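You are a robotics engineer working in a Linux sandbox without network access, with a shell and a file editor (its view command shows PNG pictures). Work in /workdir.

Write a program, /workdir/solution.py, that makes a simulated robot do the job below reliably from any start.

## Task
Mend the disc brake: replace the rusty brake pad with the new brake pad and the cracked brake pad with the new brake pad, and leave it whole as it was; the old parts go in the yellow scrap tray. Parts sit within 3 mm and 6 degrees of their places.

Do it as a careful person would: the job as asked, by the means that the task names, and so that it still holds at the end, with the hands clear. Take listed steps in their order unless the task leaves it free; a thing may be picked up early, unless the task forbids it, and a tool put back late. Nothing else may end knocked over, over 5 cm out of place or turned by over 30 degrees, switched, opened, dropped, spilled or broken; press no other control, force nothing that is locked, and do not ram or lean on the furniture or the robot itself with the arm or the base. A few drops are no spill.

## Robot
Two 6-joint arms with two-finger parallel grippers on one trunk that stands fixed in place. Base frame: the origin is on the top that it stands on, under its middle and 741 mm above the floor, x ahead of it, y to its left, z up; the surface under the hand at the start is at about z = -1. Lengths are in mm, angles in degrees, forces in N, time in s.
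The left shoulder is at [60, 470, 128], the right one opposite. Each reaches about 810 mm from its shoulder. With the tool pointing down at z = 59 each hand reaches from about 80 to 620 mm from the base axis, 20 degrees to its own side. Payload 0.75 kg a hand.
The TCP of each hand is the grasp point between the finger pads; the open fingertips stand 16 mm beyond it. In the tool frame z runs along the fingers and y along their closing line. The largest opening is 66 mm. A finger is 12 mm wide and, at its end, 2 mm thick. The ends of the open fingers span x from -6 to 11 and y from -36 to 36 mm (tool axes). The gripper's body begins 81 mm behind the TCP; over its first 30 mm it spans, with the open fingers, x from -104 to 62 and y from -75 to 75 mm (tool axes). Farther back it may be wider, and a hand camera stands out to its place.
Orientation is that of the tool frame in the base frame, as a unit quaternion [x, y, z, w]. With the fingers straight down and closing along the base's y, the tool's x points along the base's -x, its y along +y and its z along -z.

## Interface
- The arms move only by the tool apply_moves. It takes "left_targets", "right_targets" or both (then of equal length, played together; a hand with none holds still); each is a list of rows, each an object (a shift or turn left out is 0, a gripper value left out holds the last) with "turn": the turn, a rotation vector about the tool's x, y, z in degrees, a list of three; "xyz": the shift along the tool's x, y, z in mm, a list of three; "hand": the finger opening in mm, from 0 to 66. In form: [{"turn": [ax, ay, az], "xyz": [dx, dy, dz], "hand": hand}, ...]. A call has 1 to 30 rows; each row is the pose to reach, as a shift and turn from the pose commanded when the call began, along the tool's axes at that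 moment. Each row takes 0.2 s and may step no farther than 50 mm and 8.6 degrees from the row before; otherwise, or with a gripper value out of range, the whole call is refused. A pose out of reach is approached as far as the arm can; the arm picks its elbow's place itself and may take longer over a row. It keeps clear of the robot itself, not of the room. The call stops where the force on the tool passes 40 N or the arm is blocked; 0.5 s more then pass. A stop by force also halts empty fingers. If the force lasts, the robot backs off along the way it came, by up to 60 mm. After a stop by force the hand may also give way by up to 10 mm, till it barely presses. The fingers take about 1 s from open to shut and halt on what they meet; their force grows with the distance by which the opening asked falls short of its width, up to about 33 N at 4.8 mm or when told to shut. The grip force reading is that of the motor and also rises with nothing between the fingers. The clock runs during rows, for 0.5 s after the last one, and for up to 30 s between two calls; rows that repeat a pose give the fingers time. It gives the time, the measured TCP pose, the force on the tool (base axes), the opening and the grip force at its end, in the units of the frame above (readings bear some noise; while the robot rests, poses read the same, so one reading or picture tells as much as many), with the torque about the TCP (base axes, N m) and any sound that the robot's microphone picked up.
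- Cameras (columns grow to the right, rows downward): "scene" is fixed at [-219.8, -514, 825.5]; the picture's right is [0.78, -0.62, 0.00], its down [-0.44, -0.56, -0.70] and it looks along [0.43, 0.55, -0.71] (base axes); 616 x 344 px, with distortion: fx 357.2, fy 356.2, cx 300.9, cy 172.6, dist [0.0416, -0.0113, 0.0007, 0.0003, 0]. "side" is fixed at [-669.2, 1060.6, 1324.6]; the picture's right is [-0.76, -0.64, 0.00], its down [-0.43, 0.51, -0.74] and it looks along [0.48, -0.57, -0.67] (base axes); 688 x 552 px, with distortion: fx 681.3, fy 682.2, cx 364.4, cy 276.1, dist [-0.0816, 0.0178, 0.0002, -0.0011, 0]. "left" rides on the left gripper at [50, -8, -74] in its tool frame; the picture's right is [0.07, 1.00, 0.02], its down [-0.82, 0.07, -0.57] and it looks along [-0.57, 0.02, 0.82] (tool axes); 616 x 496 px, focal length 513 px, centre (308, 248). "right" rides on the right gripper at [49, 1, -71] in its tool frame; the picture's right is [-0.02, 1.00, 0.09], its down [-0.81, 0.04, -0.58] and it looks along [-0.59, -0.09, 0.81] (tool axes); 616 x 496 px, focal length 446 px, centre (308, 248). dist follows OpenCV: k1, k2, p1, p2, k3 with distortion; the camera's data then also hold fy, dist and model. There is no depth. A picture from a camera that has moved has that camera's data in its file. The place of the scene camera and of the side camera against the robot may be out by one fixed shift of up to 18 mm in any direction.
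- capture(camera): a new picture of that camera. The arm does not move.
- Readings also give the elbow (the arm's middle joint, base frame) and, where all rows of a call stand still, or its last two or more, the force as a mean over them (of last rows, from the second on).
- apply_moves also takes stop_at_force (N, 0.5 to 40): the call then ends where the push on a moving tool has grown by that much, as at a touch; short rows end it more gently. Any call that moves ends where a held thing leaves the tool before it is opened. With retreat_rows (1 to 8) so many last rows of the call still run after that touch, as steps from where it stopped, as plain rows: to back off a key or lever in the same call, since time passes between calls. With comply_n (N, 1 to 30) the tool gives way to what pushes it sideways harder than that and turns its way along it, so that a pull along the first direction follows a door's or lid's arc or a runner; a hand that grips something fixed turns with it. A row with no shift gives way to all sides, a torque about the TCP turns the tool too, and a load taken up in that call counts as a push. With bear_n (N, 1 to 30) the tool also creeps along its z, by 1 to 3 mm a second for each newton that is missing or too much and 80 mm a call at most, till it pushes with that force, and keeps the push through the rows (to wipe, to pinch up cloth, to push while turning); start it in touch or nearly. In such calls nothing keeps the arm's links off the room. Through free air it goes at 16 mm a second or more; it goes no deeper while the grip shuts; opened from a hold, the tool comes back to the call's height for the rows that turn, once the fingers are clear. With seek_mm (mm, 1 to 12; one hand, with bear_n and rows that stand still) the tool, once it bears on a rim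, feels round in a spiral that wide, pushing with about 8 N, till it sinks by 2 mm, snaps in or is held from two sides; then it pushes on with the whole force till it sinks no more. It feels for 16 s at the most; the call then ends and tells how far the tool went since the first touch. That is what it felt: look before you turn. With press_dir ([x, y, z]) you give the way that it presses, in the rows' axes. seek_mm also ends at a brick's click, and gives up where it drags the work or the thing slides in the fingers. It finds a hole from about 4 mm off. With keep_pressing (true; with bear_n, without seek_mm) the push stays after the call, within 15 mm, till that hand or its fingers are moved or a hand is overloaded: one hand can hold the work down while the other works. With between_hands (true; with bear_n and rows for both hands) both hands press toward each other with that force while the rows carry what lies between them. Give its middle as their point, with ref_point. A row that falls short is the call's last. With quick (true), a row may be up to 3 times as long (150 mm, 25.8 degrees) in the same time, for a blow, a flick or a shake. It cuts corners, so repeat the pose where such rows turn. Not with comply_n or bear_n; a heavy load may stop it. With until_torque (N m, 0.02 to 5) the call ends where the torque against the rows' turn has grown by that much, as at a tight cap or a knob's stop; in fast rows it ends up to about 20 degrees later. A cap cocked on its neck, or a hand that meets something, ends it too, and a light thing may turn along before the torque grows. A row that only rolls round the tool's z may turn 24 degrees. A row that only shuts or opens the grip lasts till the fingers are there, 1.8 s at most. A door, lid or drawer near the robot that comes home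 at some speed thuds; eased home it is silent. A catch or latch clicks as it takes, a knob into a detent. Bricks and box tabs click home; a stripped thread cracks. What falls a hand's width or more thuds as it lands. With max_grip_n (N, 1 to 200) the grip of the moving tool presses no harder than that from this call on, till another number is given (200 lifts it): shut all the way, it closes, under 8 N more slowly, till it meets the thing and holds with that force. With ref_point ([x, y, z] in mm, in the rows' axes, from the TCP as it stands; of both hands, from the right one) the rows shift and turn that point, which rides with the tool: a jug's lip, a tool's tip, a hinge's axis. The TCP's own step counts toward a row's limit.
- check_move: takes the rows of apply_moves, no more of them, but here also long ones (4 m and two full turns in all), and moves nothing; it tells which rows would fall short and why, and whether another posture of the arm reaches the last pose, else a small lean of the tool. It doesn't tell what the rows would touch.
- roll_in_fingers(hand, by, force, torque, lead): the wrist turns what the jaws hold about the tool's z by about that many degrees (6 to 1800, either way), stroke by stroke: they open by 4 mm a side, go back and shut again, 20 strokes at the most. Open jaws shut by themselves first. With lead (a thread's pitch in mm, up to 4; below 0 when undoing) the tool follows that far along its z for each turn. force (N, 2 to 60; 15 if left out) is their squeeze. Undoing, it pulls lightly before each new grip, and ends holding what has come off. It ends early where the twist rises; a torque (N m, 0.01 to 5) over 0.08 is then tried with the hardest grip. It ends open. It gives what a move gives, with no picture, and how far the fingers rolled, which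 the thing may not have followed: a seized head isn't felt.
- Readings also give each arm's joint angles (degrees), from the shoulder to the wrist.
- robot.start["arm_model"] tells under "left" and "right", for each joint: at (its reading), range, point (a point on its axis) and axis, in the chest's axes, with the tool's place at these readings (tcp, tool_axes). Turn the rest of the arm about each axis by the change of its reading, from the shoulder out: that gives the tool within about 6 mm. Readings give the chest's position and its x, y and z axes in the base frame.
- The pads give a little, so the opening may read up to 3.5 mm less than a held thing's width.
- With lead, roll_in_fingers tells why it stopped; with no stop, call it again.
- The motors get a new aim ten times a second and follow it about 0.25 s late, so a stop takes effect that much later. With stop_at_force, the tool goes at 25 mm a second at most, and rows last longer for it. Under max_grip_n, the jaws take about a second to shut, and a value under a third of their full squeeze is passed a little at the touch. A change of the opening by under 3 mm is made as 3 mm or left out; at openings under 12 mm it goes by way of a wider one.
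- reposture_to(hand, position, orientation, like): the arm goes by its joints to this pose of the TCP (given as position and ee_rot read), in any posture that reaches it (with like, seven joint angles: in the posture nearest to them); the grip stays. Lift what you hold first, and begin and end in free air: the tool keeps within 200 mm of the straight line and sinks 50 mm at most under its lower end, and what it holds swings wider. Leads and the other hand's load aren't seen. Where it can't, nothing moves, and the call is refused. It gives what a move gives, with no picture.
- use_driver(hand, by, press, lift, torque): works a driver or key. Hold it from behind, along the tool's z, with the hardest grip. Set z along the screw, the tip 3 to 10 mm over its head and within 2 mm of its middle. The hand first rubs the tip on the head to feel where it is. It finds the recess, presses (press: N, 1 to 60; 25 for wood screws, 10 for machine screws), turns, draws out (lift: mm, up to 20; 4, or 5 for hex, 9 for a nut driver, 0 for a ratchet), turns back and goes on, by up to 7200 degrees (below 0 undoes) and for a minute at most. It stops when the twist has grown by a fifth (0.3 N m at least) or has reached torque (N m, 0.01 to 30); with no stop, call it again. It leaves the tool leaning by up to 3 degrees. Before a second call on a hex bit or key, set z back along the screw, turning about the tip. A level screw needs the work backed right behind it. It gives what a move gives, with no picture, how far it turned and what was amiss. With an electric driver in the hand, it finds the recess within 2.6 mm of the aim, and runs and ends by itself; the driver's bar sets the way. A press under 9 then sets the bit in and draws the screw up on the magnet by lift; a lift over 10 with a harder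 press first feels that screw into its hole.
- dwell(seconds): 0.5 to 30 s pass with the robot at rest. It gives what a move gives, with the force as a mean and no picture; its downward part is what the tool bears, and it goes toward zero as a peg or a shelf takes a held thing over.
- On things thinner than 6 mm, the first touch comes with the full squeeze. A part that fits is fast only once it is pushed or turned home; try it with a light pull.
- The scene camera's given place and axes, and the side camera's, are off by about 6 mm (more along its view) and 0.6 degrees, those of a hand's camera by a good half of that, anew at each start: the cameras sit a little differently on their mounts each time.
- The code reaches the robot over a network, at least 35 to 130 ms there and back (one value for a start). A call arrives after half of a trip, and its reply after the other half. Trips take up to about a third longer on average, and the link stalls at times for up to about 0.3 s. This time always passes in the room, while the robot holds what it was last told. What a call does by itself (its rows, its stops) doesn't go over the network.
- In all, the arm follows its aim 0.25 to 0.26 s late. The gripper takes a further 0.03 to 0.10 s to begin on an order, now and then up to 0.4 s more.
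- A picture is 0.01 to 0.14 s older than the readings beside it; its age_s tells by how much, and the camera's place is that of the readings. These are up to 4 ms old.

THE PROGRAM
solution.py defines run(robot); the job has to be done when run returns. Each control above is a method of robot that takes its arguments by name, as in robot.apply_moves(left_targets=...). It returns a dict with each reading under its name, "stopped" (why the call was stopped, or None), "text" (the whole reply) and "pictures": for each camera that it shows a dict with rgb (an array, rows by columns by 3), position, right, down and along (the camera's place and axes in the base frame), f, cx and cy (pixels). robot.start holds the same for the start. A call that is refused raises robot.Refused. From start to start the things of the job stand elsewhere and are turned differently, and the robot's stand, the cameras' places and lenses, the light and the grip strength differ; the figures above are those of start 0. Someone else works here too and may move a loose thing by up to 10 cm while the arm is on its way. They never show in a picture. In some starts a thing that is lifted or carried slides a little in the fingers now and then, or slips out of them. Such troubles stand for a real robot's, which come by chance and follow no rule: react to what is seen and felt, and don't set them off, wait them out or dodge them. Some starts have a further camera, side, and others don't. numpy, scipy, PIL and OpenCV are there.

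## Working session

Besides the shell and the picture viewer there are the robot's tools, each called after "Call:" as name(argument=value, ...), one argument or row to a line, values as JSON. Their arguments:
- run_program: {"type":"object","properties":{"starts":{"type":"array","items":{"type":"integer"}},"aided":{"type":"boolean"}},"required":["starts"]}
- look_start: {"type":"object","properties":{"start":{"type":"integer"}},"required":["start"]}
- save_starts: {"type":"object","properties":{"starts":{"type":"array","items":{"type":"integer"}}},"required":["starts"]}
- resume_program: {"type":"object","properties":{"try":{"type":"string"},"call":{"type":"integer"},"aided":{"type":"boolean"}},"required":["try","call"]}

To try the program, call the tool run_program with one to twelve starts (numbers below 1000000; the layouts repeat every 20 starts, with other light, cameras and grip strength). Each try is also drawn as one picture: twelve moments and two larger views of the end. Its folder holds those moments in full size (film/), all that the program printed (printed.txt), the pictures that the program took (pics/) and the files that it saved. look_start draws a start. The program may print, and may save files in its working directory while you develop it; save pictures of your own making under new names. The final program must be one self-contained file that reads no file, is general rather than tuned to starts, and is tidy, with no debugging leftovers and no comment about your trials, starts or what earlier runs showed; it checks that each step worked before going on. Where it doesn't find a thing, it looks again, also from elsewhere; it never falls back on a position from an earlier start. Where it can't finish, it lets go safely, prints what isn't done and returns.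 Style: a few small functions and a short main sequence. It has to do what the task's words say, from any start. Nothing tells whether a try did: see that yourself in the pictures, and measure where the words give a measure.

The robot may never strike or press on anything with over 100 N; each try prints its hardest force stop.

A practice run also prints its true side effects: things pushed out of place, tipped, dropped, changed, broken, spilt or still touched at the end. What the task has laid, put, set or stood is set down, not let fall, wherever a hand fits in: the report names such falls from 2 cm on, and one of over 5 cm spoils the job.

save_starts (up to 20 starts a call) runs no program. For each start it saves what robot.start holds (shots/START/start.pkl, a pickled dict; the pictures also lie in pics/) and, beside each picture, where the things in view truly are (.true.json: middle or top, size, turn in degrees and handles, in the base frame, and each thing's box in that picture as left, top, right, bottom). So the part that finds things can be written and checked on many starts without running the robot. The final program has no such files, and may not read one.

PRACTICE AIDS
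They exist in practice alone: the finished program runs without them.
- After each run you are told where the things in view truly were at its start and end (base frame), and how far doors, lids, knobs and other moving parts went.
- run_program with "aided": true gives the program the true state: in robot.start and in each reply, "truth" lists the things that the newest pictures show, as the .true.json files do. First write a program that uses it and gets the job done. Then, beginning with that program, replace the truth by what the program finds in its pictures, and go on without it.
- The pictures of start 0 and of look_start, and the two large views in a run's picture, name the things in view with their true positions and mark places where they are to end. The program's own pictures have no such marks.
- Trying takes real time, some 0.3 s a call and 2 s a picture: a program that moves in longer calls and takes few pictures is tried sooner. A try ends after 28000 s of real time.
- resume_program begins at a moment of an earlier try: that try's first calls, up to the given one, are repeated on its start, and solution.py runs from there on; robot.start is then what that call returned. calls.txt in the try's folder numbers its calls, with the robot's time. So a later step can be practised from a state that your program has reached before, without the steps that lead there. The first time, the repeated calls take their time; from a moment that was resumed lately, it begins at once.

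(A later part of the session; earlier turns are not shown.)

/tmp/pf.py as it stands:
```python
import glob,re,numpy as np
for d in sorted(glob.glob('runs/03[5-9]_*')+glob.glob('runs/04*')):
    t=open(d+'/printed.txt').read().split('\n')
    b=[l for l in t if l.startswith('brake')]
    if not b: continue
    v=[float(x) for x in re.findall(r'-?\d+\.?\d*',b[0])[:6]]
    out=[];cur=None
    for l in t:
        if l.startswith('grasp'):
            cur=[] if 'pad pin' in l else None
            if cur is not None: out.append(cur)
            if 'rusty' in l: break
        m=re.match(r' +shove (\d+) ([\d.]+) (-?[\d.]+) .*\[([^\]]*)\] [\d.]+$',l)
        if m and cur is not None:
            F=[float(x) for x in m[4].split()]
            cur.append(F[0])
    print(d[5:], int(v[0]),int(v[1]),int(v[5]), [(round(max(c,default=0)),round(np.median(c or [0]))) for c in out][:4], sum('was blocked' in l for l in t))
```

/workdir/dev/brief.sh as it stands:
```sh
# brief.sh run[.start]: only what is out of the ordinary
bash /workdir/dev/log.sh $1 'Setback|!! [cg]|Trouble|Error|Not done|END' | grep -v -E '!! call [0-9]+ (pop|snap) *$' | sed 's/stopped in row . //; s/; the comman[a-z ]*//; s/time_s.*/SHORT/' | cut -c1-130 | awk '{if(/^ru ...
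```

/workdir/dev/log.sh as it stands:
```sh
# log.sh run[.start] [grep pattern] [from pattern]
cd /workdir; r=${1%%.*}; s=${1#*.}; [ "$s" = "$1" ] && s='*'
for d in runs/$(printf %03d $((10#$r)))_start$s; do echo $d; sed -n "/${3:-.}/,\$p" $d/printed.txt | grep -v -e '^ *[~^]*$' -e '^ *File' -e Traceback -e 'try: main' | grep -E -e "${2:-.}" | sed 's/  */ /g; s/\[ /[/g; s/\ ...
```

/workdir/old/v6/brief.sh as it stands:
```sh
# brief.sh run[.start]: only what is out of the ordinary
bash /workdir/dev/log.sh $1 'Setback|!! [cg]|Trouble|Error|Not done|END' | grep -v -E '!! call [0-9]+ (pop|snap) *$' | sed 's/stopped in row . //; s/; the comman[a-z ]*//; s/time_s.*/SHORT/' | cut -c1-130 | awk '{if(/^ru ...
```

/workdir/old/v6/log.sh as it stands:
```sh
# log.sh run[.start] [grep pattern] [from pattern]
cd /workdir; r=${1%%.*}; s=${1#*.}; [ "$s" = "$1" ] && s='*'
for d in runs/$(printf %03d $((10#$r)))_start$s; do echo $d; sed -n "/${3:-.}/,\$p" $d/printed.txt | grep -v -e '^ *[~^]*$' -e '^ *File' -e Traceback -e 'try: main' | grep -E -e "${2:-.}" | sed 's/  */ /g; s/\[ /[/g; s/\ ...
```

Call:
run_program(
  starts=[1028,1023,1020,1025,1033,1039,1029,1030,1032,1034],
  aided=true,
)

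```text
start 1028: the program ran to its end; ended at 941 s after 685 calls; force stops 0; side effects: none; picture: runs/041_start1028/film.png
truly, at the start (base frame, mm): new brake pad middle [304.0, -230.0, 52.0], turned -83.0 degrees; new brake pad middle [364.0, -223.0, 52.0], turned -83.0 degrees; pad pin middle [311.0, 33.0, 147.0], turned -83.0 degrees; pad cover middle [322.0, 34.0, 154.0], turned -83.0 degrees; rusty brake pad middle [309.0, 33.0, 144.0], turned -83.0 degrees; cracked brake pad middle [335.0, 36.0, 144.0], turned 97.0 degrees; yellow scrap tray top [261.0, 312.0, -1.0], turned -79.0 degrees; scrap tray middle [261.0, 312.0, 13.0], turned -79.0 degrees; leaflet middle [507.0, 387.0, 126.0], turned -91.0 degrees
truly, at the end (base frame, mm): new brake pad middle [309.0, 33.0, 144.0], turned -83.0 degrees; new brake pad middle [335.0, 35.0, 144.0], turned 97.0 degrees; pad pin middle [311.0, 33.0, 147.0], turned -83.0 degrees; pad cover middle [322.0, 34.0, 154.0], turned -83.0 degrees; rusty brake pad middle [293.0, 324.0, 6.0], turned 11.0 degrees; cracked brake pad middle [231.0, 315.0, 6.0], turned 14.0 degrees; yellow scrap tray top [261.0, 312.0, -1.0], turned -79.0 degrees; scrap tray middle [261.0, 312.0, 13.0], turned -79.0 degrees; leaflet middle [507.0, 387.0, 126.0], turned -91.0 degrees

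start 1023: the program ran to its end; ended at 927 s after 659 calls; force stops 0; side effects: none; picture: runs/041_start1023/film.png
truly, at the start (base frame, mm): new brake pad middle [281.0, -236.0, 46.0], turned -86.0 degrees; new brake pad middle [339.0, -232.0, 46.0], turned -86.0 degrees; pad pin middle [302.0, 26.0, 138.0], turned -86.0 degrees; pad cover middle [312.0, 27.0, 145.0], turned -86.0 degrees; rusty brake pad middle [300.0, 26.0, 135.0], turned -86.0 degrees; cracked brake pad middle [325.0, 28.0, 135.0], turned 94.0 degrees; yellow scrap tray top [292.0, 294.0, -5.0], turned -94.0 degrees; scrap tray middle [292.0, 294.0, 9.0], turned -94.0 degrees
truly, at the end (base frame, mm): new brake pad middle [325.0, 28.0, 135.0], turned 93.0 degrees; new brake pad middle [300.0, 27.0, 135.0], turned -86.0 degrees; pad pin middle [302.0, 26.0, 138.0], turned -86.0 degrees; pad cover middle [312.0, 27.0, 145.0], turned -86.0 degrees; rusty brake pad middle [326.0, 302.0, 2.0], turned -6.0 degrees; cracked brake pad middle [263.0, 303.0, 2.0], turned 174.0 degrees; yellow scrap tray top [292.0, 294.0, -5.0], turned -94.0 degrees; scrap tray middle [292.0, 294.0, 9.0], turned -94.0 degrees; leaflet middle [545.0, 385.0, 115.0], turned -78.0 degrees

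start 1020: the program ran to its end; ended at 927 s after 635 calls; force stops 0; side effects: none; picture: runs/041_start1020/film.png
truly, at the start (base frame, mm): new brake pad middle [168.0, -274.0, 54.0], turned -79.0 degrees; new brake pad middle [224.0, -263.0, 54.0], turned -79.0 degrees; pad pin middle [157.0, -11.0, 144.0], turned -79.0 degrees; pad cover middle [167.0, -9.0, 151.0], turned -79.0 degrees; rusty brake pad middle [155.0, -11.0, 142.0], turned -79.0 degrees; cracked brake pad middle [180.0, -7.0, 142.0], turned 101.0 degrees; yellow scrap tray top [112.0, 254.0, 3.0], turned -76.0 degrees; leaflet middle [378.0, 395.0, 126.0], turned -80.0 degrees; brake cleaner can middle [506.0, 663.0, 108.0], turned -51.0 degrees; hydraulic fluid bottle middle [611.0, -87.0, 103.0], turned -53.0 degrees; scrap tray middle [112.0, 254.0, 16.0], turned -76.0 degrees
truly, at the end (base frame, mm): new brake pad middle [155.0, -12.0, 142.0], turned -80.0 degrees; new brake pad middle [179.0, -8.0, 142.0], turned 100.0 degrees; pad pin middle [157.0, -11.0, 144.0], turned -79.0 degrees; pad cover middle [167.0, -9.0, 151.0], turned -80.0 degrees; rusty brake pad middle [145.0, 267.0, 10.0], turned -165.0 degrees; cracked brake pad middle [86.0, 258.0, 10.0], turned 17.0 degrees; yellow scrap tray top [113.0, 256.0, 3.0], turned -76.0 degrees; leaflet middle [378.0, 395.0, 126.0], turned -80.0 degrees; scrap tray middle [113.0, 256.0, 16.0], turned -76.0 degrees

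start 1025: the program ran to its end; ended at 905 s after 650 calls; force stops 0; side effects: none; picture: runs/041_start1025/film.png
truly, at the start (base frame, mm): new brake pad middle [176.0, -358.0, 52.0], turned -99.0 degrees; new brake pad middle [233.0, -368.0, 52.0], turned -99.0 degrees; pad pin middle [255.0, -108.0, 144.0], turned -99.0 degrees; pad cover middle [265.0, -109.0, 151.0], turned -99.0 degrees; rusty brake pad middle [253.0, -107.0, 141.0], turned -99.0 degrees; cracked brake pad middle [278.0, -111.0, 141.0], turned 81.0 degrees; yellow scrap tray top [294.0, 150.0, 1.0], turned -103.0 degrees; hydraulic fluid bottle middle [660.0, -329.0, 101.0], turned -129.0 degrees; scrap tray middle [294.0, 150.0, 14.0], turned -103.0 degrees
truly, at the end (base frame, mm): new brake pad middle [278.0, -111.0, 141.0], turned 80.0 degrees; new brake pad middle [253.0, -107.0, 141.0], turned -99.0 degrees; pad pin middle [255.0, -108.0, 144.0], turned -99.0 degrees; pad cover middle [265.0, -109.0, 151.0], turned -100.0 degrees; rusty brake pad middle [332.0, 151.0, 8.0], turned -19.0 degrees; cracked brake pad middle [265.0, 163.0, 8.0], turned 162.0 degrees; yellow scrap tray top [294.0, 150.0, 1.0], turned -103.0 degrees; scrap tray middle [294.0, 150.0, 14.0], turned -103.0 degrees

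start 1033: the program ran to its end; ended at 884 s after 644 calls; force stops 0; side effects: none; picture: runs/041_start1033/film.png
truly, at the start (base frame, mm): new brake pad middle [315.0, -220.0, 46.0], turned -79.0 degrees; new brake pad middle [372.0, -209.0, 46.0], turned -79.0 degrees; pad pin middle [301.0, 42.0, 138.0], turned -79.0 degrees; pad cover middle [312.0, 44.0, 145.0], turned -79.0 degrees; rusty brake pad middle [299.0, 42.0, 135.0], turned -79.0 degrees; cracked brake pad middle [324.0, 47.0, 135.0], turned 101.0 degrees; yellow scrap tray top [259.0, 305.0, -6.0], turned -86.0 degrees; scrap tray middle [259.0, 305.0, 7.0], turned -86.0 degrees; leaflet middle [580.0, 307.0, 117.0], turned -62.0 degrees
truly, at the end (base frame, mm): new brake pad middle [300.0, 41.0, 135.0], turned -78.0 degrees; new brake pad middle [325.0, 47.0, 135.0], turned 101.0 degrees; pad pin middle [301.0, 42.0, 138.0], turned -78.0 degrees; pad cover middle [312.0, 44.0, 145.0], turned -79.0 degrees; rusty brake pad middle [291.0, 310.0, 1.0], turned 4.0 degrees; cracked brake pad middle [229.0, 305.0, 1.0], turned -176.0 degrees; yellow scrap tray top [259.0, 305.0, -6.0], turned -86.0 degrees; scrap tray middle [259.0, 305.0, 7.0], turned -86.0 degrees; leaflet middle [580.0, 307.0, 117.0], turned -62.0 degrees

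start 1039: the program ran to its end; ended at 994 s after 693 calls; force stops 0; side effects: none; picture: runs/041_start1039/film.png
truly, at the start (base frame, mm): new brake pad middle [277.0, -258.0, 46.0], turned -90.0 degrees; new brake pad middle [333.0, -258.0, 46.0], turned -90.0 degrees; pad pin middle [314.0, 2.0, 134.0], turned -90.0 degrees; pad cover middle [325.0, 2.0, 141.0], turned -90.0 degrees; rusty brake pad middle [312.0, 2.0, 132.0], turned -90.0 degrees; cracked brake pad middle [337.0, 2.0, 132.0], turned 90.0 degrees; yellow scrap tray top [295.0, 290.0, -4.0], turned -95.0 degrees; scrap tray middle [295.0, 290.0, 10.0], turned -95.0 degrees; leaflet middle [588.0, 281.0, 132.0], turned -98.0 degrees
truly, at the end (base frame, mm): new brake pad middle [336.0, 2.0, 132.0], turned 90.0 degrees; new brake pad middle [312.0, 3.0, 132.0], turned -90.0 degrees; pad pin middle [314.0, 2.0, 134.0], turned -90.0 degrees; pad cover middle [325.0, 2.0, 141.0], turned -90.0 degrees; rusty brake pad middle [325.0, 311.0, 3.0], turned -12.0 degrees; cracked brake pad middle [269.0, 303.0, 3.0], turned 174.0 degrees; yellow scrap tray top [294.0, 285.0, -4.0], turned -97.0 degrees; scrap tray middle [294.0, 285.0, 10.0], turned -97.0 degrees; leaflet middle [588.0, 281.0, 132.0], turned -98.0 degrees

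start 1029: the program ran to its end; ended at 1130 s after 790 calls; force stops 0; side effects: none; picture: runs/041_start1029/film.png
truly, at the start (base frame, mm): new brake pad middle [206.0, -242.0, 49.0], turned -97.0 degrees; new brake pad middle [264.0, -249.0, 49.0], turned -97.0 degrees; pad pin middle [274.0, 12.0, 142.0], turned -97.0 degrees; pad cover middle [285.0, 10.0, 149.0], turned -97.0 degrees; rusty brake pad middle [273.0, 12.0, 139.0], turned -97.0 degrees; cracked brake pad middle [298.0, 9.0, 139.0], turned 83.0 degrees; yellow scrap tray top [309.0, 304.0, -3.0], turned -97.0 degrees; scrap tray middle [309.0, 304.0, 11.0], turned -97.0 degrees
truly, at the end (base frame, mm): new brake pad middle [273.0, 12.0, 139.0], turned -97.0 degrees; new brake pad middle [299.0, 10.0, 139.0], turned 84.0 degrees; pad pin middle [275.0, 12.0, 142.0], turned -97.0 degrees; pad cover middle [285.0, 10.0, 149.0], turned -97.0 degrees; rusty brake pad middle [343.0, 305.0, 4.0], turned -9.0 degrees; cracked brake pad middle [285.0, 312.0, 4.0], turned 171.0 degrees; yellow scrap tray top [309.0, 304.0, -3.0], turned -97.0 degrees; scrap tray middle [309.0, 304.0, 11.0], turned -97.0 degrees

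start 1030: the program ran to its end; ended at 906 s after 659 calls; force stops 0; side effects: none; picture: runs/041_start1030/film.png
truly, at the start (base frame, mm): new brake pad middle [191.0, -258.0, 55.0], turned -82.0 degrees; new brake pad middle [249.0, -250.0, 55.0], turned -82.0 degrees; pad pin middle [192.0, 4.0, 147.0], turned -82.0 degrees; pad cover middle [203.0, 6.0, 154.0], turned -82.0 degrees; rusty brake pad middle [191.0, 4.0, 145.0], turned -82.0 degrees; cracked brake pad middle [216.0, 8.0, 145.0], turned 98.0 degrees; yellow scrap tray top [172.0, 268.0, 3.0], turned -91.0 degrees; leaflet middle [493.0, 394.0, 123.0], turned -77.0 degrees; brake cleaner can middle [501.0, 705.0, 102.0], turned -58.0 degrees; scrap tray middle [172.0, 268.0, 16.0], turned -91.0 degrees; hydraulic fluid bottle middle [623.0, -17.0, 102.0], turned -105.0 degrees
truly, at the end (base frame, mm): new brake pad middle [190.0, 3.0, 145.0], turned -82.0 degrees; new brake pad middle [216.0, 8.0, 145.0], turned 97.0 degrees; pad pin middle [193.0, 4.0, 147.0], turned -82.0 degrees; pad cover middle [203.0, 6.0, 154.0], turned -83.0 degrees; rusty brake pad middle [203.0, 274.0, 10.0], turned -178.0 degrees; cracked brake pad middle [144.0, 280.0, 10.0], turned 1.0 degrees; yellow scrap tray top [172.0, 268.0, 3.0], turned -91.0 degrees; scrap tray middle [172.0, 268.0, 16.0], turned -91.0 degrees; leaflet middle [493.0, 394.0, 123.0], turned -77.0 degrees

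start 1032: the program ran to its end; ended at 880 s after 603 calls; force stops 0; side effects: none; picture: runs/041_start1032/film.png
truly, at the start (base frame, mm): new brake pad middle [148.0, -272.0, 49.0], turned -103.0 degrees; new brake pad middle [205.0, -285.0, 49.0], turned -103.0 degrees; pad pin middle [245.0, -27.0, 140.0], turned -103.0 degrees; pad cover middle [256.0, -30.0, 147.0], turned -103.0 degrees; rusty brake pad middle [244.0, -27.0, 138.0], turned -103.0 degrees; cracked brake pad middle [268.0, -33.0, 138.0], turned 77.0 degrees; yellow scrap tray top [314.0, 250.0, -3.0], turned -96.0 degrees; scrap tray middle [314.0, 250.0, 10.0], turned -96.0 degrees; hydraulic fluid bottle middle [635.0, -224.0, 109.0], turned -96.0 degrees
truly, at the end (base frame, mm): new brake pad middle [269.0, -33.0, 138.0], turned 76.0 degrees; new brake pad middle [245.0, -26.0, 138.0], turned -103.0 degrees; pad pin middle [246.0, -27.0, 140.0], turned -103.0 degrees; pad cover middle [256.0, -30.0, 147.0], turned -104.0 degrees; rusty brake pad middle [349.0, 260.0, 4.0], turned -10.0 degrees; cracked brake pad middle [283.0, 254.0, 4.0], turned 173.0 degrees; yellow scrap tray top [314.0, 250.0, -3.0], turned -96.0 degrees; scrap tray middle [314.0, 250.0, 10.0], turned -96.0 degrees; leaflet middle [529.0, 128.0, 119.0], turned -92.0 degrees

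start 1034: the program ran to its end; ended at 955 s after 675 calls; force stops 0; side effects: none; picture: runs/041_start1034/film.png
truly, at the start (base frame, mm): new brake pad middle [168.0, -267.0, 44.0], turned -87.0 degrees; new brake pad middle [203.0, -270.0, 44.0], turned -85.0 degrees; pad pin middle [191.0, -6.0, 132.0], turned -87.0 degrees; pad cover middle [201.0, -5.0, 138.0], turned -87.0 degrees; rusty brake pad middle [189.0, -6.0, 129.0], turned -87.0 degrees; cracked brake pad middle [213.0, -4.0, 129.0], turned 93.0 degrees; yellow scrap tray top [189.0, 274.0, -6.0], turned -82.0 degrees; leaflet middle [394.0, 287.0, 124.0], turned -84.0 degrees; scrap tray middle [189.0, 274.0, 7.0], turned -82.0 degrees; brake cleaner can middle [599.0, 632.0, 97.0], turned -47.0 degrees; hydraulic fluid bottle middle [653.0, -120.0, 92.0], turned -67.0 degrees
truly, at the end (base frame, mm): new brake pad middle [213.0, -4.0, 129.0], turned 93.0 degrees; new brake pad middle [189.0, -5.0, 129.0], turned -87.0 degrees; pad pin middle [191.0, -6.0, 131.0], turned -86.0 degrees; pad cover middle [201.0, -5.0, 138.0], turned -87.0 degrees; rusty brake pad middle [222.0, 292.0, 1.0], turned -168.0 degrees; cracked brake pad middle [161.0, 282.0, 1.0], turned 10.0 degrees; yellow scrap tray top [189.0, 275.0, -6.0], turned -82.0 degrees; leaflet middle [394.0, 287.0, 124.0], turned -84.0 degrees; scrap tray middle [189.0, 275.0, 7.0], turned -82.0 degrees
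```

```bash
cd /workdir && mkdir -p old/v10 && cp dev/p[1-7]_*.py old/v10/ && bash dev/brief.sh 041 | cut -c1-700; python3 /tmp/pf.py | grep ^041; grep -h 'grasp pad pin' runs/041_start10{28,23,33,39}/printed.txt | cut -c1-110
```

```text
041_start1020: END calls 635 time 926.6 cpu 111| 
041_start1023:  !! go left [1.1 -0 1.1] 0.186948777854512| END calls 659 time 926.6 cpu 74| 
041_start1025:  !! call 453 (right hand): the held thing left the tool| Setback: the pad pin left the fingers.| B END calls 650 time 905.4 cpu 80| 
041_start1028: B B B B B B B B B B B B B B B B B  !! go left [-1.5 0.6 1.6] 0.42807349201200484| END calls 685 time 940.6 cpu 72| 
041_start1029: B B B B B B B B B B B B B B B B B Setback: the pad pin was missed.| B B B B B B B B B B B B B B B B B B B B B B B B B 
041_start1030:  !! go left [1.2 0.2 0.1] 0.24357532387464104| END calls 659 time 905.8 cpu 75| 
041_start1032:  !! call 247 (left hand): the held thing left the tool| Setback: the cracked pad left the fingers.| END calls 603 time 880.2 cpu 81| 
041_start1033:  !! go left [0.2 1 -2.3] 0.19860085668556154| END calls 644 time 884.2 cpu 73| 
041_start1034:  !! go left [0.7 -0.4 -0.7] 0.16015577010305035| END calls 675 time 954.7 cpu 111| 
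041_start1039: Setback: something is in the way to the pad cover.|  !! call 219 (left hand): the held thing left the tool| Setback: the rusty pad left the fingers.|  !! go left [0.7 -0.8 -0.2] 0.24236010558868967| END calls 693 time 994.3 cpu 76| 
041_start1020 164 -9 10 [(18, 7), (17, 2)] 0
041_start1023 324 24 3 [(21, 12), (19, 8)] 0
041_start1025 274 -109 -8 [(22, 12), (20, 5)] 1
041_start1028 319 32 6 [(23, 15), (24, 5)] 17
041_start1029 290 9 -6 [(19, 1), (1, 0), (19, 1)] 50
041_start1030 206 5 8 [(20, 12), (20, 6)] 0
041_start1032 250 -30 -13 [(10, 4), (11, 3)] 0
041_start1033 312 47 12 [(18, 11), (17, 7)] 0
041_start1034 204 -6 2 [(18, 10), (19, 4)] 0
041_start1039 324 3 0 [(20, 9), (21, 6)] 0
grasp pad pin 0 1 5 off [-0.9  0.3 -1.4  0.6  0.5 -0.1] opening 17.0 17.5
grasp pad pin 0 0 5 off [-0.6  0.7 -1.8  1.  -0.3 -0.5] opening 7.8 7.4
grasp pad pin 0 0 5 off [ 2.7  1.6  2.  -0.2  0.6 -0.4] opening 4.8 5.8
grasp pad pin 0 1 5 off [-0.8 -0.1 -1.4  0.7  0.1  0.2] opening 16.2 16.9
grasp pad pin 0 0 5 off [-1.1  0.   0.1  0.1 -0.5 -0.3] opening 7.2 7.1
grasp pad pin 0 0 5 off [-0.9  2.1  0.8 -0.5 -0.   0.4] opening 4.3 5.6
grasp pad pin 0 1 5 off [ 1.1  0.2 -1.2  1.1  1.5 -0. ] opening 16.3 17.0
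grasp pad pin 0 0 5 off [-0.   0.1  2.1 -0.1 -0.2 -0. ] opening 7.2 7.2
grasp pad pin 0 0 5 off [-1.   0.3 -0.3 -0.1 -0.3 -0.1] opening 4.3 5.6
grasp pad pin 0 1 5 off [-1.  -0.8 -0.7  1.  -0.3 -0.3] opening 15.8 16.4
grasp pad pin 0 0 5 off [-1.   0.   0.3 -0.1 -0.2 -0.3] opening 6.9 7.0
grasp pad pin 0 0 5 off [-1.   1.9 -0.  -0.4  0.   0.3] opening 4.3 5.4
```

```bash
cd /workdir && cat dev/p1_geom.py dev/p2_shapes.py
```

```text
"""Mends a disc brake: cover off, pin out, old pads to the tray, new pads in, pin in, cover on.

Poses are 4 x 4 matrices, lengths mm, angles degrees. The brake's frame has its origin in the middle
of the caliper's top, x along the pin from head to tip, and z up.
"""
import contextlib
import functools
import time

import cv2
import numpy as np
from scipy.optimize import least_squares
from scipy.spatial import ConvexHull
from scipy.spatial.transform import Rotation

inv, norm = np.linalg.inv, np.linalg.norm


# ---------------------------------------------------------------- poses

def pose(shift=(0, 0, 0), turn=(0, 0, 0)):
    T = np.eye(4)
    T[:3, :3] = cv2.Rodrigues(np.radians(np.array(turn, float)))[0]
    T[:3, 3] = shift
    return T


def at(x=0, y=0, z=0):
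    return pose((x, y, z))


def rot(x=0, y=0, z=0):
    return pose(turn=(x, y, z))


def six(T):
    """Shift and rotation vector of a pose."""
    return np.r_[T[:3, 3], Rotation.from_matrix(T[:3, :3]).as_rotvec(degrees=True)]


def unsix(v):
    return pose(v[:3], v[3:])


def apply(T, points):
    return np.asarray(points, float) @ T[:3, :3].T + T[:3, 3]


def unit(v):
    return v / np.maximum(norm(v, axis=-1, keepdims=True), 1e-9)


def middle(T):
    return T[:3, 3]


def bearing(v):
    return np.degrees(np.arctan2(v[1], v[0]))


def gap(A, B):
    """The distance and the angle between two poses."""
    step = six(inv(A) @ B)
    return norm(step[:3]), norm(step[3:])


# ---------------------------------------------------------------- shapes

class Shape:
    """Convex solids with points along their edges. Blanks only hide things.

    Lines are (points, normal) drawn on faces; one with a null normal is the gleam along a polished rod.
    """

    def __init__(self, solids, blanks=(), lines=(), scale=1.0, step=1.5, seams=True):
        self.planes, corners, edges = [], [], []
        for k, solid in enumerate([*solids, *blanks]):
            hull = ConvexHull(np.array(solid, float) * scale)
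            self.planes.append(np.unique(hull.equations.round(5), axis=0))
            if k < len(solids):
                for a, b in ((a, b) for a, near in enumerate(hull.neighbors) for b in near if a < b):
                    na, nb = hull.equations[[a, b], :3]
                    if na @ nb < 0.9999:
                        edges.append((*np.intersect1d(hull.simplices[a], hull.simplices[b]) + len(corners), na, nb))
                corners += list(hull.points)
        for line, normal in lines:
            edges += [(len(corners) + i, len(corners) + i + 1, normal, normal) for i in range(len(line) - 1)]
            corners += list(np.array(line, float) * scale)
        self.corners = np.array(corners)
        rows = []
        for i, j, na, nb in edges:
            a, b = self.corners[i], self.corners[j]
            n = int(np.clip(round(norm(b - a) / step), 1, 45))
            rows += [np.r_[a + (b - a) * t, unit(b - a), na, nb] for t in (np.arange(n) + 0.5) / n]
        rows = np.array(rows)
        self.points, self.ways, self.na, self.nb = np.split(rows if seams else rows[self.holds(rows[:, :3]) < 2], 4, axis=1)
        bend = (self.na * self.nb).sum(1)
        self.sharp, self.gleams = (bend < 0.88) | (bend > 0.9999), ~self.na.any(1)

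    def entries(self, eye, points):
        """For each solid, the share of the way from the eye to each point at which it is met (inf if not)."""
        shares = np.full((len(self.planes), len(points)), np.inf)
        for row, planes in zip(shares, self.planes):
            slope = (points - eye) @ planes[:, :3].T + 1e-9
            t = -(planes[:, :3] @ eye + planes[:, 3]) / slope
            first = np.where(slope < 0, t, 0).max(1, initial=0)
            np.copyto(row, first, where=first < np.where(slope > 0, t, 1).min(1, initial=1))
        return shares

    def hides(self, eye, points):
        return (self.entries(eye, points) < 1).any(0)

    def holds(self, points):
        """For each point, in how many of the solids it lies."""
        return sum((points @ planes[:, :3].T + planes[:, 3] < 0.05).all(1) for planes in self.planes)

    def outline(self, eye):
        """Indices of the edge points that show from the eye."""
        to_eye = unit(eye - self.points)
        a, b = (self.na * to_eye).sum(1) > 0, (self.nb * to_eye).sum(1) > 0
        i = np.flatnonzero((a ^ b) | (a & b & self.sharp) | self.gleams)
        return i[~self.hides(eye, self.points[i] + 0.6 * to_eye[i] + 0.05 * (self.na[i] + self.nb[i]))]


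def box(x, y, z):
    """Corners of a box; each span is a pair, or one number for a half width."""
    x, y, z = (s if np.ndim(s) else (-s, s) for s in (x, y, z))
    return [(a, b, c) for a in x for b in y for c in z]


def slab(x, half):
    """A prism along x, from the half of its (y, z) profile."""
    return [(a, s * y, z) for a in x for s in (-1, 1) for y, z in half]


def rod(x, radius, y=0.0, z=0.0, sides=20):
    """A prism or cone along x, with a corner on top."""
    angles = np.arange(sides) * 2 * np.pi / sides
    return [(a, y + r * np.sin(t), z + r * np.cos(t)) for a, r in zip(x, np.broadcast_to(radius, len(x))) for t in angles]


def square(x, y, z):
    """The outline of a level rectangle, as a line of a Shape."""
    return [(-x, -y, z), (x, -y, z), (x, y, z), (-x, y, z), (-x, -y, z)], (0, 0, 1)


@functools.lru_cache
def finger_shapes(opening):
    """The fingers in the tool frame: their outline as the hand's camera sees it, and their bulk."""
    def pair(points):
        return [(np.array(points) + [0, opening / 2, 0]) * [1, s, 1] for s in (-1, 1)]

    rim = [(-13.75, 2.88, -25), (-1.36, 0, 16), (8.6, 0, 16), (8.6, 1.5, 16), (17.32, 18.04, -25)]
    middle = box((-14.7, 18.6), (2, 19), (-25,))
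    bulk = [middle + box((-2.2, 9.4), (-0.7, 2.2), (16.7,)), middle + box((-24, 21.5), (4.5, 31), (-42, -62)),
            box((10, 22.3), (4.5, 30), (-37.5, -60))]
    return (Shape([], lines=[(line, (0.6, 0, -0.8)) for line in pair(rim)], step=0.5),
            Shape([solid for points in bulk for solid in pair(points)], step=10))


def caliper_shape(s):
    """The caliper with its disc and base plate."""
    body = slab((-40.7, 40.7), [(50.4, 0), (60, -10), (60, -36.1), (38.5, -52.7)])
    plate = box(67.6, 140, (-136, -127.2))
    disc = slab((-4.9, 4.9), [(108.2 * np.cos(t), 108.2 * (np.sin(t) - 1)) for t in np.radians(np.arange(0, 90, 6))])
    pistons = [rod((k * 40.7, k * 49.5), 21.8, z=-26.9, sides=32) for k in (-1, 1)]
    bosses = [rod((k * 25, k * 34.8), 8.7, z=9.5) for k in (-1, 1)]
    bolts = [rod((-45, -40.7), 7, k * 47.5, -24, 8) for k in (-1, 1)]
    rails = [box(19, (k * 28.5, k * 32), (0, 4)) for k in (-1, 1)]
    bracket, nipple, hub = box((47, 55), 45, (-127.2, -20)), box((27, 35), (-52.5, -44.5), (0, 11.5)), rod((-30, 0), 58, 0, -126, 12)
    window = [([(k * 20.5, -27.5, 0), (k * 20.5, 27.5, 0)], (0, 0, 1)) for k in (-1, 1)]
    return Shape([body, plate, disc, *pistons, *bosses], [*bolts, *rails, bracket, nipple, hub], window, s)


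def cover_shape(s):
    return Shape([box(23.6, 35.6, (0, 33))], lines=[square(21.2, 14.8, 33), (square(21.2, 33.2, 0)[0], (0, 0, -1))], scale=s)


def pin_shape(s):
    head, neck = rod((-59.6, -44.1), 7.8, z=9.5), rod((-44.1, -34.8), 4.3, z=9.5)
    shaft = [(x, 0, 9.5) for x in np.linspace(-34, 38.7, 5)], (0, 0, 0)
    return Shape([head, neck], lines=[shaft], scale=s, step=0.5)


def pad_shape(s):
    x = (-19.73, -15.26)
    tab = slab(x, [(10.7, -2.3), (10.7, 50.8), (7.8, 54.9)])
    back = slab(x, [(25.4, -1.3), (27.3, -3.2), (27.3, -38.5), (25.4, -40.5)])
    lining = box((x[1], -5.6), 26.4, (-39.5, -5.4))
    hole = [([(a, y, z + 8.6) for y, z, _ in square(3.9, 3.9, 0)[0]], (k, 0, 0)) for a, k in zip(x, (-1, 1))]
    groove = [([(-5.6, y, -39.5), (-5.6, y, -5.4)], (1, 0, 0)) for y in (-0.8, 0.8)]
    return Shape([tab, back, lining], lines=hole + groove, scale=s, step=1.0, seams=False)
```

```bash
cd /workdir && cat dev/p3_vision.py dev/p5_find.py
```

```text
# ---------------------------------------------------------------- fitting shapes to pictures

GLEAM = 1.5  # the gleam on the pin's shaft lies this far over its axis, and is twice as wide


class View:
    """A picture, free of distortion, with its camera's pose and the screens [(shape, pose)] that stand in it."""

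    def __init__(self, picture):
        self.f, self.centre = picture["f"], np.array([picture["cx"] - 0.5, picture["cy"] - 0.5])
        self.rgb = np.ascontiguousarray(picture["rgb"], np.uint8)
        if "dist" in picture:
            lens = np.array([[self.f, 0, self.centre[0]], [0, self.f, self.centre[1]], [0, 0, 1]])
            given = lens * [1, picture.get("fy", self.f) / self.f, 1]
            self.rgb = cv2.undistort(self.rgb, given, np.array(picture["dist"], float), None, lens)
        self.pose, self.screens = at(*picture["position"]), []
        self.pose[:3, :3] = Rotation.from_matrix(np.c_[picture["right"], picture["down"], picture["along"]]).as_matrix()
        self.size = np.array(self.rgb.shape[1::-1])
        self.smooth = np.sqrt(cv2.GaussianBlur(self.rgb.astype(np.float32), (0, 0), 0.8) + 8) * 16
        self.grain = 0.5 + float(np.median(norm(self.smooth[:, 2:] - self.smooth[:, :-2], axis=2))) / 2
        self.maps = {}

    def project(self, points):
        points = (points - middle(self.pose)) @ self.pose[:3, :3]
        return points[..., :2] / np.maximum(points[..., 2:], 1) * self.f + self.centre

    def rays(self, pixels, depth):
        """The points that pixels show at a depth."""
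        return apply(self.pose, np.c_[(np.reshape(pixels, (-1, 2)) - self.centre) / self.f, np.ones(np.size(pixels) // 2)] * depth)

    def cast(self, pixels, height):
        """Where the rays through pixels come down to a height."""
        eye = self.pose[2, 3]
        return self.rays(pixels, (eye - height) / np.maximum(eye - self.rays(pixels, 1)[:, 2:], 0.05))

    def sample(self, pixels):
        return cv2.remap(self.smooth, pixels.astype(np.float32), None, cv2.INTER_LINEAR, borderMode=cv2.BORDER_REPLICATE)

    def hidden(self, points, screens):
        behind = np.zeros(len(points), bool)
        for shape, T in screens:
            behind[~behind] = shape.hides(apply(inv(T), middle(self.pose)), apply(inv(T), points[~behind]))
        return behind

    def clear(self, screens):
        """The mask of what lies beside some screens."""
        grid = np.mgrid[2:self.size[0]:4, 2:self.size[1]:4].T
        hidden = self.hidden(self.rays(grid, 1500), screens).reshape(grid.shape[:2]).astype(np.uint8)
        return cv2.resize(cv2.dilate(hidden, None), self.size.tolist()) == 0

    def outline(self, parts, X, screens=(), margin=-4):
        """The visible edge points of parts [(shape, pose)] of a body at X, in its frame, their directions, and which gleam."""
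        found, eye = [], middle(self.pose)
        for k, (shape, T) in enumerate(parts):
            i = shape.outline(apply(inv(X @ T), eye))
            points = apply(X @ T, shape.points[i]) + np.outer(shape.gleams[i], (0, 0, GLEAM))
            pixels = self.project(points)
            keep = (pixels > -margin).all(1) & (pixels < self.size - 1 + margin).all(1)
            others = [(s, X @ U) for n, (s, U) in enumerate(parts) if n != k]
            keep[keep] = ~self.hidden((points + 0.6 * unit(eye - points))[keep], [*others, *screens, *self.screens])
            found.append((apply(inv(X), points[keep]), shape.ways[i[keep]] @ T[:3, :3].T, shape.gleams[i[keep]]))
        return [np.concatenate(column) for column in zip(*found)]

    def normals(self, X, points, ways):
        along = unit(self.project(apply(X, points + 0.2 * ways)) - self.project(apply(X, points)))
        return along[:, ::-1] * [1, -1]

    def crossings(self, pixels, normals, reach, flanks):
        """Where edges, or bright ridges with flanks so far off, cross each normal, and how clear they are (0 to 1)."""
        t = np.arange(-reach - 2, reach + 3.0)
        line = pixels[:, None] + t[None, :, None] * normals[:, None]
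        side = (normals[:, ::-1] * [1, -1])[:, None]
        a, b, c = (self.sample(line + k * side) for k in (-2, 0, 2))
        mean = (a + b + c) / 3
        g = norm(mean[:, 2:] - mean[:, :-2], axis=2) / 2
        if flanks.any():
            beside = np.maximum(*(self.sample(line + k * (flanks[:, None] * normals)[:, None]).min(2) for k in (-1, 1)))
            g[flanks > 0] = (mean.min(2) - beside)[flanks > 0, 1:-1] / 2
        lo, mid, hi = g[:, :-2], g[:, 1:-1], g[:, 2:]
        clear = np.maximum(mid - 0.8 * self.grain - norm(a - c, axis=2)[:, 2:-2] / 4, 0) * ((mid >= lo) & (mid > hi))
        return t[2:-2] + np.clip(0.5 * (hi - lo) / np.maximum(2 * mid - lo - hi, 1e-3), -1, 1), clear / (clear + 1.5 * self.grain)

    def edge_maps(self, cell):
        """For eight directions, how near each cell of the picture is to an edge of that direction."""
        if cell not in self.maps:
            soft = cv2.GaussianBlur(self.smooth, (0, 0), 0.9)
            gy, gx = np.gradient(soft, axis=(0, 1))
            maps = []
            for t in np.arange(8) * np.pi / 8:
                g = norm(gx * np.cos(t) + gy * np.sin(t), axis=2) - 2 * norm(gy * np.cos(t) - gx * np.sin(t), axis=2)
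                g = np.maximum(g - 0.3 * self.grain, 0).astype(np.float32)
                g = cv2.dilate(g / (g + 1.5 * self.grain), np.ones((cell | 1, cell | 1), np.uint8))
                maps.append(cv2.GaussianBlur(g, (0, 0), 0.6 * cell)[::cell, ::cell])
            self.maps[cell] = np.array(maps) - 0.7 * np.mean(maps, axis=0)
        return self.maps[cell]

    def matches(self, X, points, ways, cell, r, weights=1.0, shift=0):
        """How well an outline at X, less a shift in pixels, meets the edges when slid by up to r cells each way."""
        every = len(points) // 250 + 1
        points, ways, maps = points[::every], ways[::every], self.edge_maps(cell) * weights
        turns = np.round(bearing(self.normals(X, points, ways).T) / 22.5).astype(int) % 8
        cells = np.round((self.project(apply(X, points)) - shift) / cell).astype(int)
        cells = np.clip(cells, -r - 1, np.array(maps.shape[:0:-1]) + r) + r + 1
        padded, n = np.pad(maps, ((0,), (2 * r + 1,), (2 * r + 1,))), 2 * r + 1
        return every * sum((padded[t, v:v + n, u:u + n] for t, (u, v) in zip(turns, cells)), np.zeros((n, n), np.float32))


class Fit:
    """The pose of a body, drawn from a guess onto the edges in some views.

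    spread is the guess's uncertainty along and about the axes of pivot, by default the base's at the body's middle.
    """

    def __init__(self, views, parts, guess, spread, pivot=None, screens=()):
        self.views, self.parts, self.screens = views, parts, screens
        self.pivot = at(*apply(guess @ parts[0][1], parts[0][0].corners.mean(0))) if pivot is None else pivot
        self.body, self.spread = inv(self.pivot) @ guess, np.array(spread, float)
        self.change, self.score, self.share, self.count = np.zeros(6), -1e9, 0.0, 0

    def placed(self, change):
        return self.pivot @ unsix(change * self.spread) @ self.body

    @property
    def pose(self):
        return self.placed(self.change)

    def slopes(self, view, change, points):
        pixels = view.project(apply(self.placed(change), points))
        moved = [view.project(apply(self.placed(change + 0.01 * e), points)) for e in np.eye(6)]
        return pixels, (np.stack(moved, axis=2) - pixels[..., None]) / 0.01

    def refine(self, change=None, widths=(5, 3, 2, 1.2, 0.8)):
        """Descends from one start, and keeps the result if it is the best so far."""
        change = self.change if change is None else change
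        for k, width in enumerate(widths):
            X, rows = self.placed(change), []
            if k % 2 == 0:
                outlines = [view.outline(self.parts, X, self.screens) for view in self.views]
            for view, (points, ways, gleams) in zip(self.views, outlines):
                if len(points) > 11:
                    normals, (pixels, slopes) = view.normals(X, points, ways), self.slopes(view, change, points)
                    flanks = gleams * (0.5 + GLEAM * view.f / norm(apply(X, points) - middle(view.pose), axis=1))
                    rows.append((np.einsum("nc,nck->nk", normals, slopes), *view.crossings(pixels, normals, int(3 * width + 2), flanks)))
            if not rows:
                return self
            (slopes, where, clear), step = map(np.vstack, zip(*rows)), np.zeros(6)
            for _ in range(8):
                pull = clear * np.exp(-0.5 * ((where - (slopes @ step)[:, None]) / width) ** 2)
                weight = pull.max(1) / (1 + width ** 2)
                misses = (pull * where).sum(1) / (pull.sum(1) + 1e-9)
                step = np.linalg.solve(slopes.T @ (slopes * weight[:, None]) + np.eye(6), slopes.T @ (weight * misses) - change)
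            change = change + step
        score = (pull.max(1) - 0.12).sum() - 2 * change @ change
        if score > self.score:
            self.change, self.score, self.count, self.share = change, score, len(pull), (pull.max(1) > 0.2).mean()
        return self

    def slide(self, change, cell, weights=1.0):
        """Slides one outline over the first view, whose cells have weights; gives the two best matches as (match, change)."""
        view, X = self.views[0], self.placed(change)
        points, ways, _ = view.outline(self.parts, X, self.screens, margin=20)
        if len(points) < 12:
            return
        pixels, slopes = self.slopes(view, change, points)
        slope = slopes.mean(0)
        r = int(np.clip(2.5 * norm(slope, axis=1).max(), 6, 150) / cell)
        match = view.matches(X, points, ways, cell, r, weights, slope @ change)
        for _ in range(2):
            (v, u), best = np.unravel_index(match.argmax(), match.shape), change
            for _ in range(2):
                now = view.project(apply(self.placed(best), points)).mean(0) - pixels.mean(0)
                best = best + np.linalg.pinv(slope, 0.02) @ (np.array([u - r, v - r]) * cell - slope @ change - now)
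            yield match[v, u] - 0.5 * best @ best, best
            match[max(v - 3, 0):v + 4, max(u - 3, 0):u + 5] = -1e9

    def search(self, tries=8, starts=4, cell=3):
        """Slides the outlines of several likely poses over the first view, and refines the best matches."""
        changes = [np.zeros(6), *np.random.default_rng(0).normal(size=(tries - 1, 6)) * 0.9]
        matches = sorted((match for change in changes for match in self.slide(change, cell)), key=lambda m: -m[0])
        for _, change in matches[:starts]:
            self.refine(change, (7, 5, 3, 2, 1.2, 0.8))
        return self.refine()


# ---------------------------------------------------------------- colours

# least and most hue (degrees), saturation, and brightness against the bench
RED, BLUE = ((-55, 30), (0.45, 1), (0.3, 9)), ((195, 260), (0.35, 1), (0.3, 9))
YELLOW, BRASS = ((31, 70), (0.5, 1), (0.4, 9)), ((24, 65), (0.35, 1), (0.3, 9))
RUST = (5, 31), (0.38, 1), (0.1, 9)
GREY, DARK = ((-60, 300), (0, 0.3), (0, 1.35)), ((-60, 300), (0, 0.3), (0, 0.83))


@functools.lru_cache(4)
def coloured(view, colour):
    """The mask of a colour in a view, whose greyish parts give the white balance; screens are left out."""
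    rgb = cv2.GaussianBlur(view.rgb.astype(np.float32), (0, 0), 1.0) + 1
    clear = view.clear(view.screens)
    grey = rgb[clear & (rgb.min(2) > 0.7 * rgb.max(2))]
    hsv = cv2.cvtColor(rgb / (np.median(grey, axis=0) if len(grey) else 120), cv2.COLOR_RGB2HSV)
    hsv[..., 0] = (hsv[..., 0] + 60) % 360 - 60
    return cv2.inRange(hsv, *np.array(colour, np.float32).T.copy()) * clear


def overlap(view, part, X, screens):
    """How well the coloured solids of a part at X cover the patch of that colour round it (0 to 1).

    Grey is all around, so for a grey part it counts instead that it is not seen edge-on.
    """
    corners = view.project(apply(X, part.shape.corners))
    (left, top), (right, bottom) = np.clip([corners.min(0) - 8, corners.max(0) + 8], 0, view.size).astype(int)
    pixels = np.mgrid[left:right:2, top:bottom:2].reshape(2, -1).T
    eye, points = middle(view.pose), view.rays(pixels, 1500)
    shares = part.shape.entries(apply(inv(X), eye), apply(inv(X), points))
    expected = (shares.min(0) < 1) & (shares.argmin(0) < part.tinted)
    expected &= ~view.hidden(eye + (points - eye) * shares.min(0, initial=1)[:, None], [*screens, *view.screens])
    seen = coloured(view, part.colour)[pixels[:, 1], pixels[:, 0]] > 0
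    lack = max(1400 * (view.f / 2 / norm(part.centre(X) - eye)) ** 2 - (shares.min(0) < 1).sum(), 0)
    astray = lack if part.colour in (GREY, DARK) else (seen & ~expected & ~view.hidden(points, screens)).sum()
    return (expected & seen).sum() / (expected.sum() + 0.6 * astray + 10)


def merit(fit, part, doubt=0.0):
    """How surely a fit shows a part, by its edges and its colour; 0 if either is too weak for the doubt (0 to 1) that it is there."""
    fill = max(overlap(view, part, fit.pose, fit.screens) for view in fit.views)
    fit.fill = fill #D
    sure = fill > 0.15 + 0.3 * doubt and fit.share > part.faint + (part.crisp - part.faint) * doubt and fit.count > 190
    return sure * max(fit.score, 0) * fit.share * fill


def blobs(view, colour, height, width, screens=()):
    """The outlines of patches of a colour that are roughly so wide at a height, likeliest first."""
    found = []
    for contour in cv2.findContours(coloured(view, colour) * view.clear(screens), cv2.RETR_EXTERNAL, cv2.CHAIN_APPROX_NONE)[0]:
        points = view.cast(contour, height)
        size = np.sqrt(cv2.contourArea(points[:, :2].astype(np.float32))) / width
        if 0.3 < size < 2.5 and (abs(points.mean(0)[:2] - (300, 0)) < (330, 620)).all():
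            found.append((abs(np.log(size)), points))
    return [points for _, points in sorted(found, key=lambda f: f[0])]
```

```bash
cd /workdir && bash dev/log.sh 041.1029 'Setback|at call|grasp|inspect |shove|!! call.*(force|snap|pop|short)' 'grasp pad pin' | tr '\n' '|' | cut -c1-2600; echo; cat dev/pinlog.py
```

```text
runs/041_start1029|grasp pad pin 0 1 5 off [0.3 0.9 -1.8 0.5 0.2 -0.2] opening 16.5 17.2|0.0/0.1 1.3/0.2 2.6/0.3 3.9/0.1 5.2/0.2 6.5/0.2 7.8/0.3 9.1/0.3 10.5/0.3 11.8/0.3 13.1/0.5 14.4/0.5 15.7/0.6 17.0/0.8 18.2/0.3 19.6/0.4 21.0/0.5 22.2/0.6 23.5/1.4 24.6/1.5 25.9/1.9 27.2/3.4 28.0/4.5 29.2/5.5 30.2/6.1 31.4/7.0 32.5/9.4 33.1/11.6 34.0/12.8 34.0/14.0 34.0/15.9 0.0/3.0 1.7/12.8 0.3/15.6 3.0/20.4 0.0/0.3 1.5/3.4 2.0/6.0 2.0/7.3 |grasp pad pin 0 0 5 off [1.3 0.4 -0.9 -0.1 0.2 0.1] opening 14.4 7.3|Setback: the pad pin was missed.| at call 148|159 inspect [-3.6 0.3 0 0.2 -0 0.5] share 0.69 846 fill 0.88 pad pin [-15.6 0.2 0.1 0.2 -0 0.5]|0.0/6.2 0.9/13.5 0.7/19.8 3.0/23.5 0.0/2.8 0.7/5.1 2.0/7.3 |grasp pad pin 0 0 5 off [-0.6 0.2 -0.1 0 -0.3 -0.1] opening 7.2 7.3|0.0/0.1 1.3/0.1 2.7/0.2 4.0/0.3 5.4/0.3 6.7/0.3 8.1/0.4 9.4/0.4 10.8/0.4 12.2/0.4 13.5/0.4 14.9/0.6 16.2/0.7 17.6/1.0 18.8/0.6 20.3/1.9 21.3/2.0 22.6/3.1 23.7/3.4 25.0/4.7 26.0/6.5 26.9/7.1 28.1/8.5 29.1/9.3 30.3/10.3 31.4/11.7 32.3/11.8 33.7/14.5 34.0/15.6 34.0/17.2 34.0/18.4 34.0/20.2 | !! call 214 stopped in row 4 (right hand): the arm was blocked; the commanded pose is now the measured pop |34.0/41.7 29.3/133.8 0.0/5.3 0.0/10.6 0.0/15.2 0.5/16.2 2.0/16.3 2.0/16.3 0.0/6.5 0.0/13.3 0.1/26.3 0.0/6.2 |grasp rusty pad 0 1 5 off [-0.2 -0.4 -0.9 -0 0.1 0.2] opening 3.6 4.6|0.0/4.8 0.1/7.2 1.6/10.0 2.9/15.0 2.9/17.5 4.3/21.5 4.9/27.2 4.5/32.1 4.5/39.3 3.2/47.7 3.3/47.6 6.2/48.0 9.0/53.8 0.0/4.9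 0.1/10.2 0.0/14.5 0.9/16.5 2.0/18.7 2.0/19.2 2.0/19.5 2.0/19.5 0.0/5.7 0.2/12.0 0.5/19.4 3.0/23.7 0.0/2.5 1.7/7.5 |grasp cracked pad 0 0 5 off [2.5 -1.2 0 0.3 0.8 0.1] opening 3.6 4.6|0.0/4.6 0.2/9.3 0.4/13.4 0.9/16.5 2.0/21.6 1.9/24.6 3.0/32.2 1.6/38.9 0.6/45.5 0.7/48.8 0.0/6.4 0.0/12.1 0.0/14.4 2.0/15.8 2.0/16.4 2.0/16.9 2.0/17.4 2.0/17.7 2.0/18.1 0.0/8.9 0.0/16.5 3.0/23.2 0.0/4.2 1.8/8.5 |grasp new rear pad 0 1 5 off [0.6 0.9 0.5 -0 -0.4 0.2] opening 3.6 4.6|0.0/-0.5 0.1/3.6 0.0/7.8 1.0/11.8 0.0/15.6 0.7/21.5 0.2/26.4 0.2/31.6 0.1/37.3 0.0/39.5 1.5/39.6 4.0/39.6 6.6/39.6 8.0/39.7 8.0/39.6 |437 inspect [0.7 0.2 0.6 -0.4 -0.1 0.4] share 0.80 538 fill 0.78 new rear pad [0.7 0.2 0.6 -0.3 -0.2 0.4]|0.0/8.9 0.0/16.4 2.8/20.4 0.0/2.3 1.2/6.0 |grasp new front pad 0 0 5 off [-4.1 1.7 0.4 -0.6 -0.6 -0.8] opening 3.6 4.6|0.0/-0.7 0.0/2.1 0.6/5.6 0.9/8.6 2.8/12.7 0.0/17.4 0.3/22.0 0.6/25.1 1.6/28.7 2.3/32.7 2.8/38.4 2.5/39.3 4.7/39.6 7.1/39.7 8.0/39.7 8.0/39.7 |520 inspect [-0.1 -0.2 0.4 -0.1 0.1 -0.1] share 0.90 422 fill 0.89 new front pad [-0.1 -0.2 0.4 -0.1 0 -0.1]|0.0/5.1 1.4/12.9 0.6/19.7 3.0/20.9 0.0/3.7 0.9/7.7 0.

import pickle,sys,re,numpy as np
r,s=sys.argv[1].split('.');a,b,k=map(int,sys.argv[2:5]);d=f'/workdir/runs/{int(r):03d}_start{s}'
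L,_=pickle.load(open(d+'/log.pkl','rb'))
S={int(l.split()[1]):re.sub(r' +',' ',l.strip()[6:]).replace('[ ','[') for l in open(d+'/printed.txt') if 'shove' in l}
for e in L[a-1:b:k]:
    print(S.get(e['n'],str(e['n'])+' '+str(e['r'].get('right_position'))),'B'*bool(e['r'].get('stopped')),*[t['centre'] for t in e['r'].get('truth') or [] if t['name']=='pad pin'])
```

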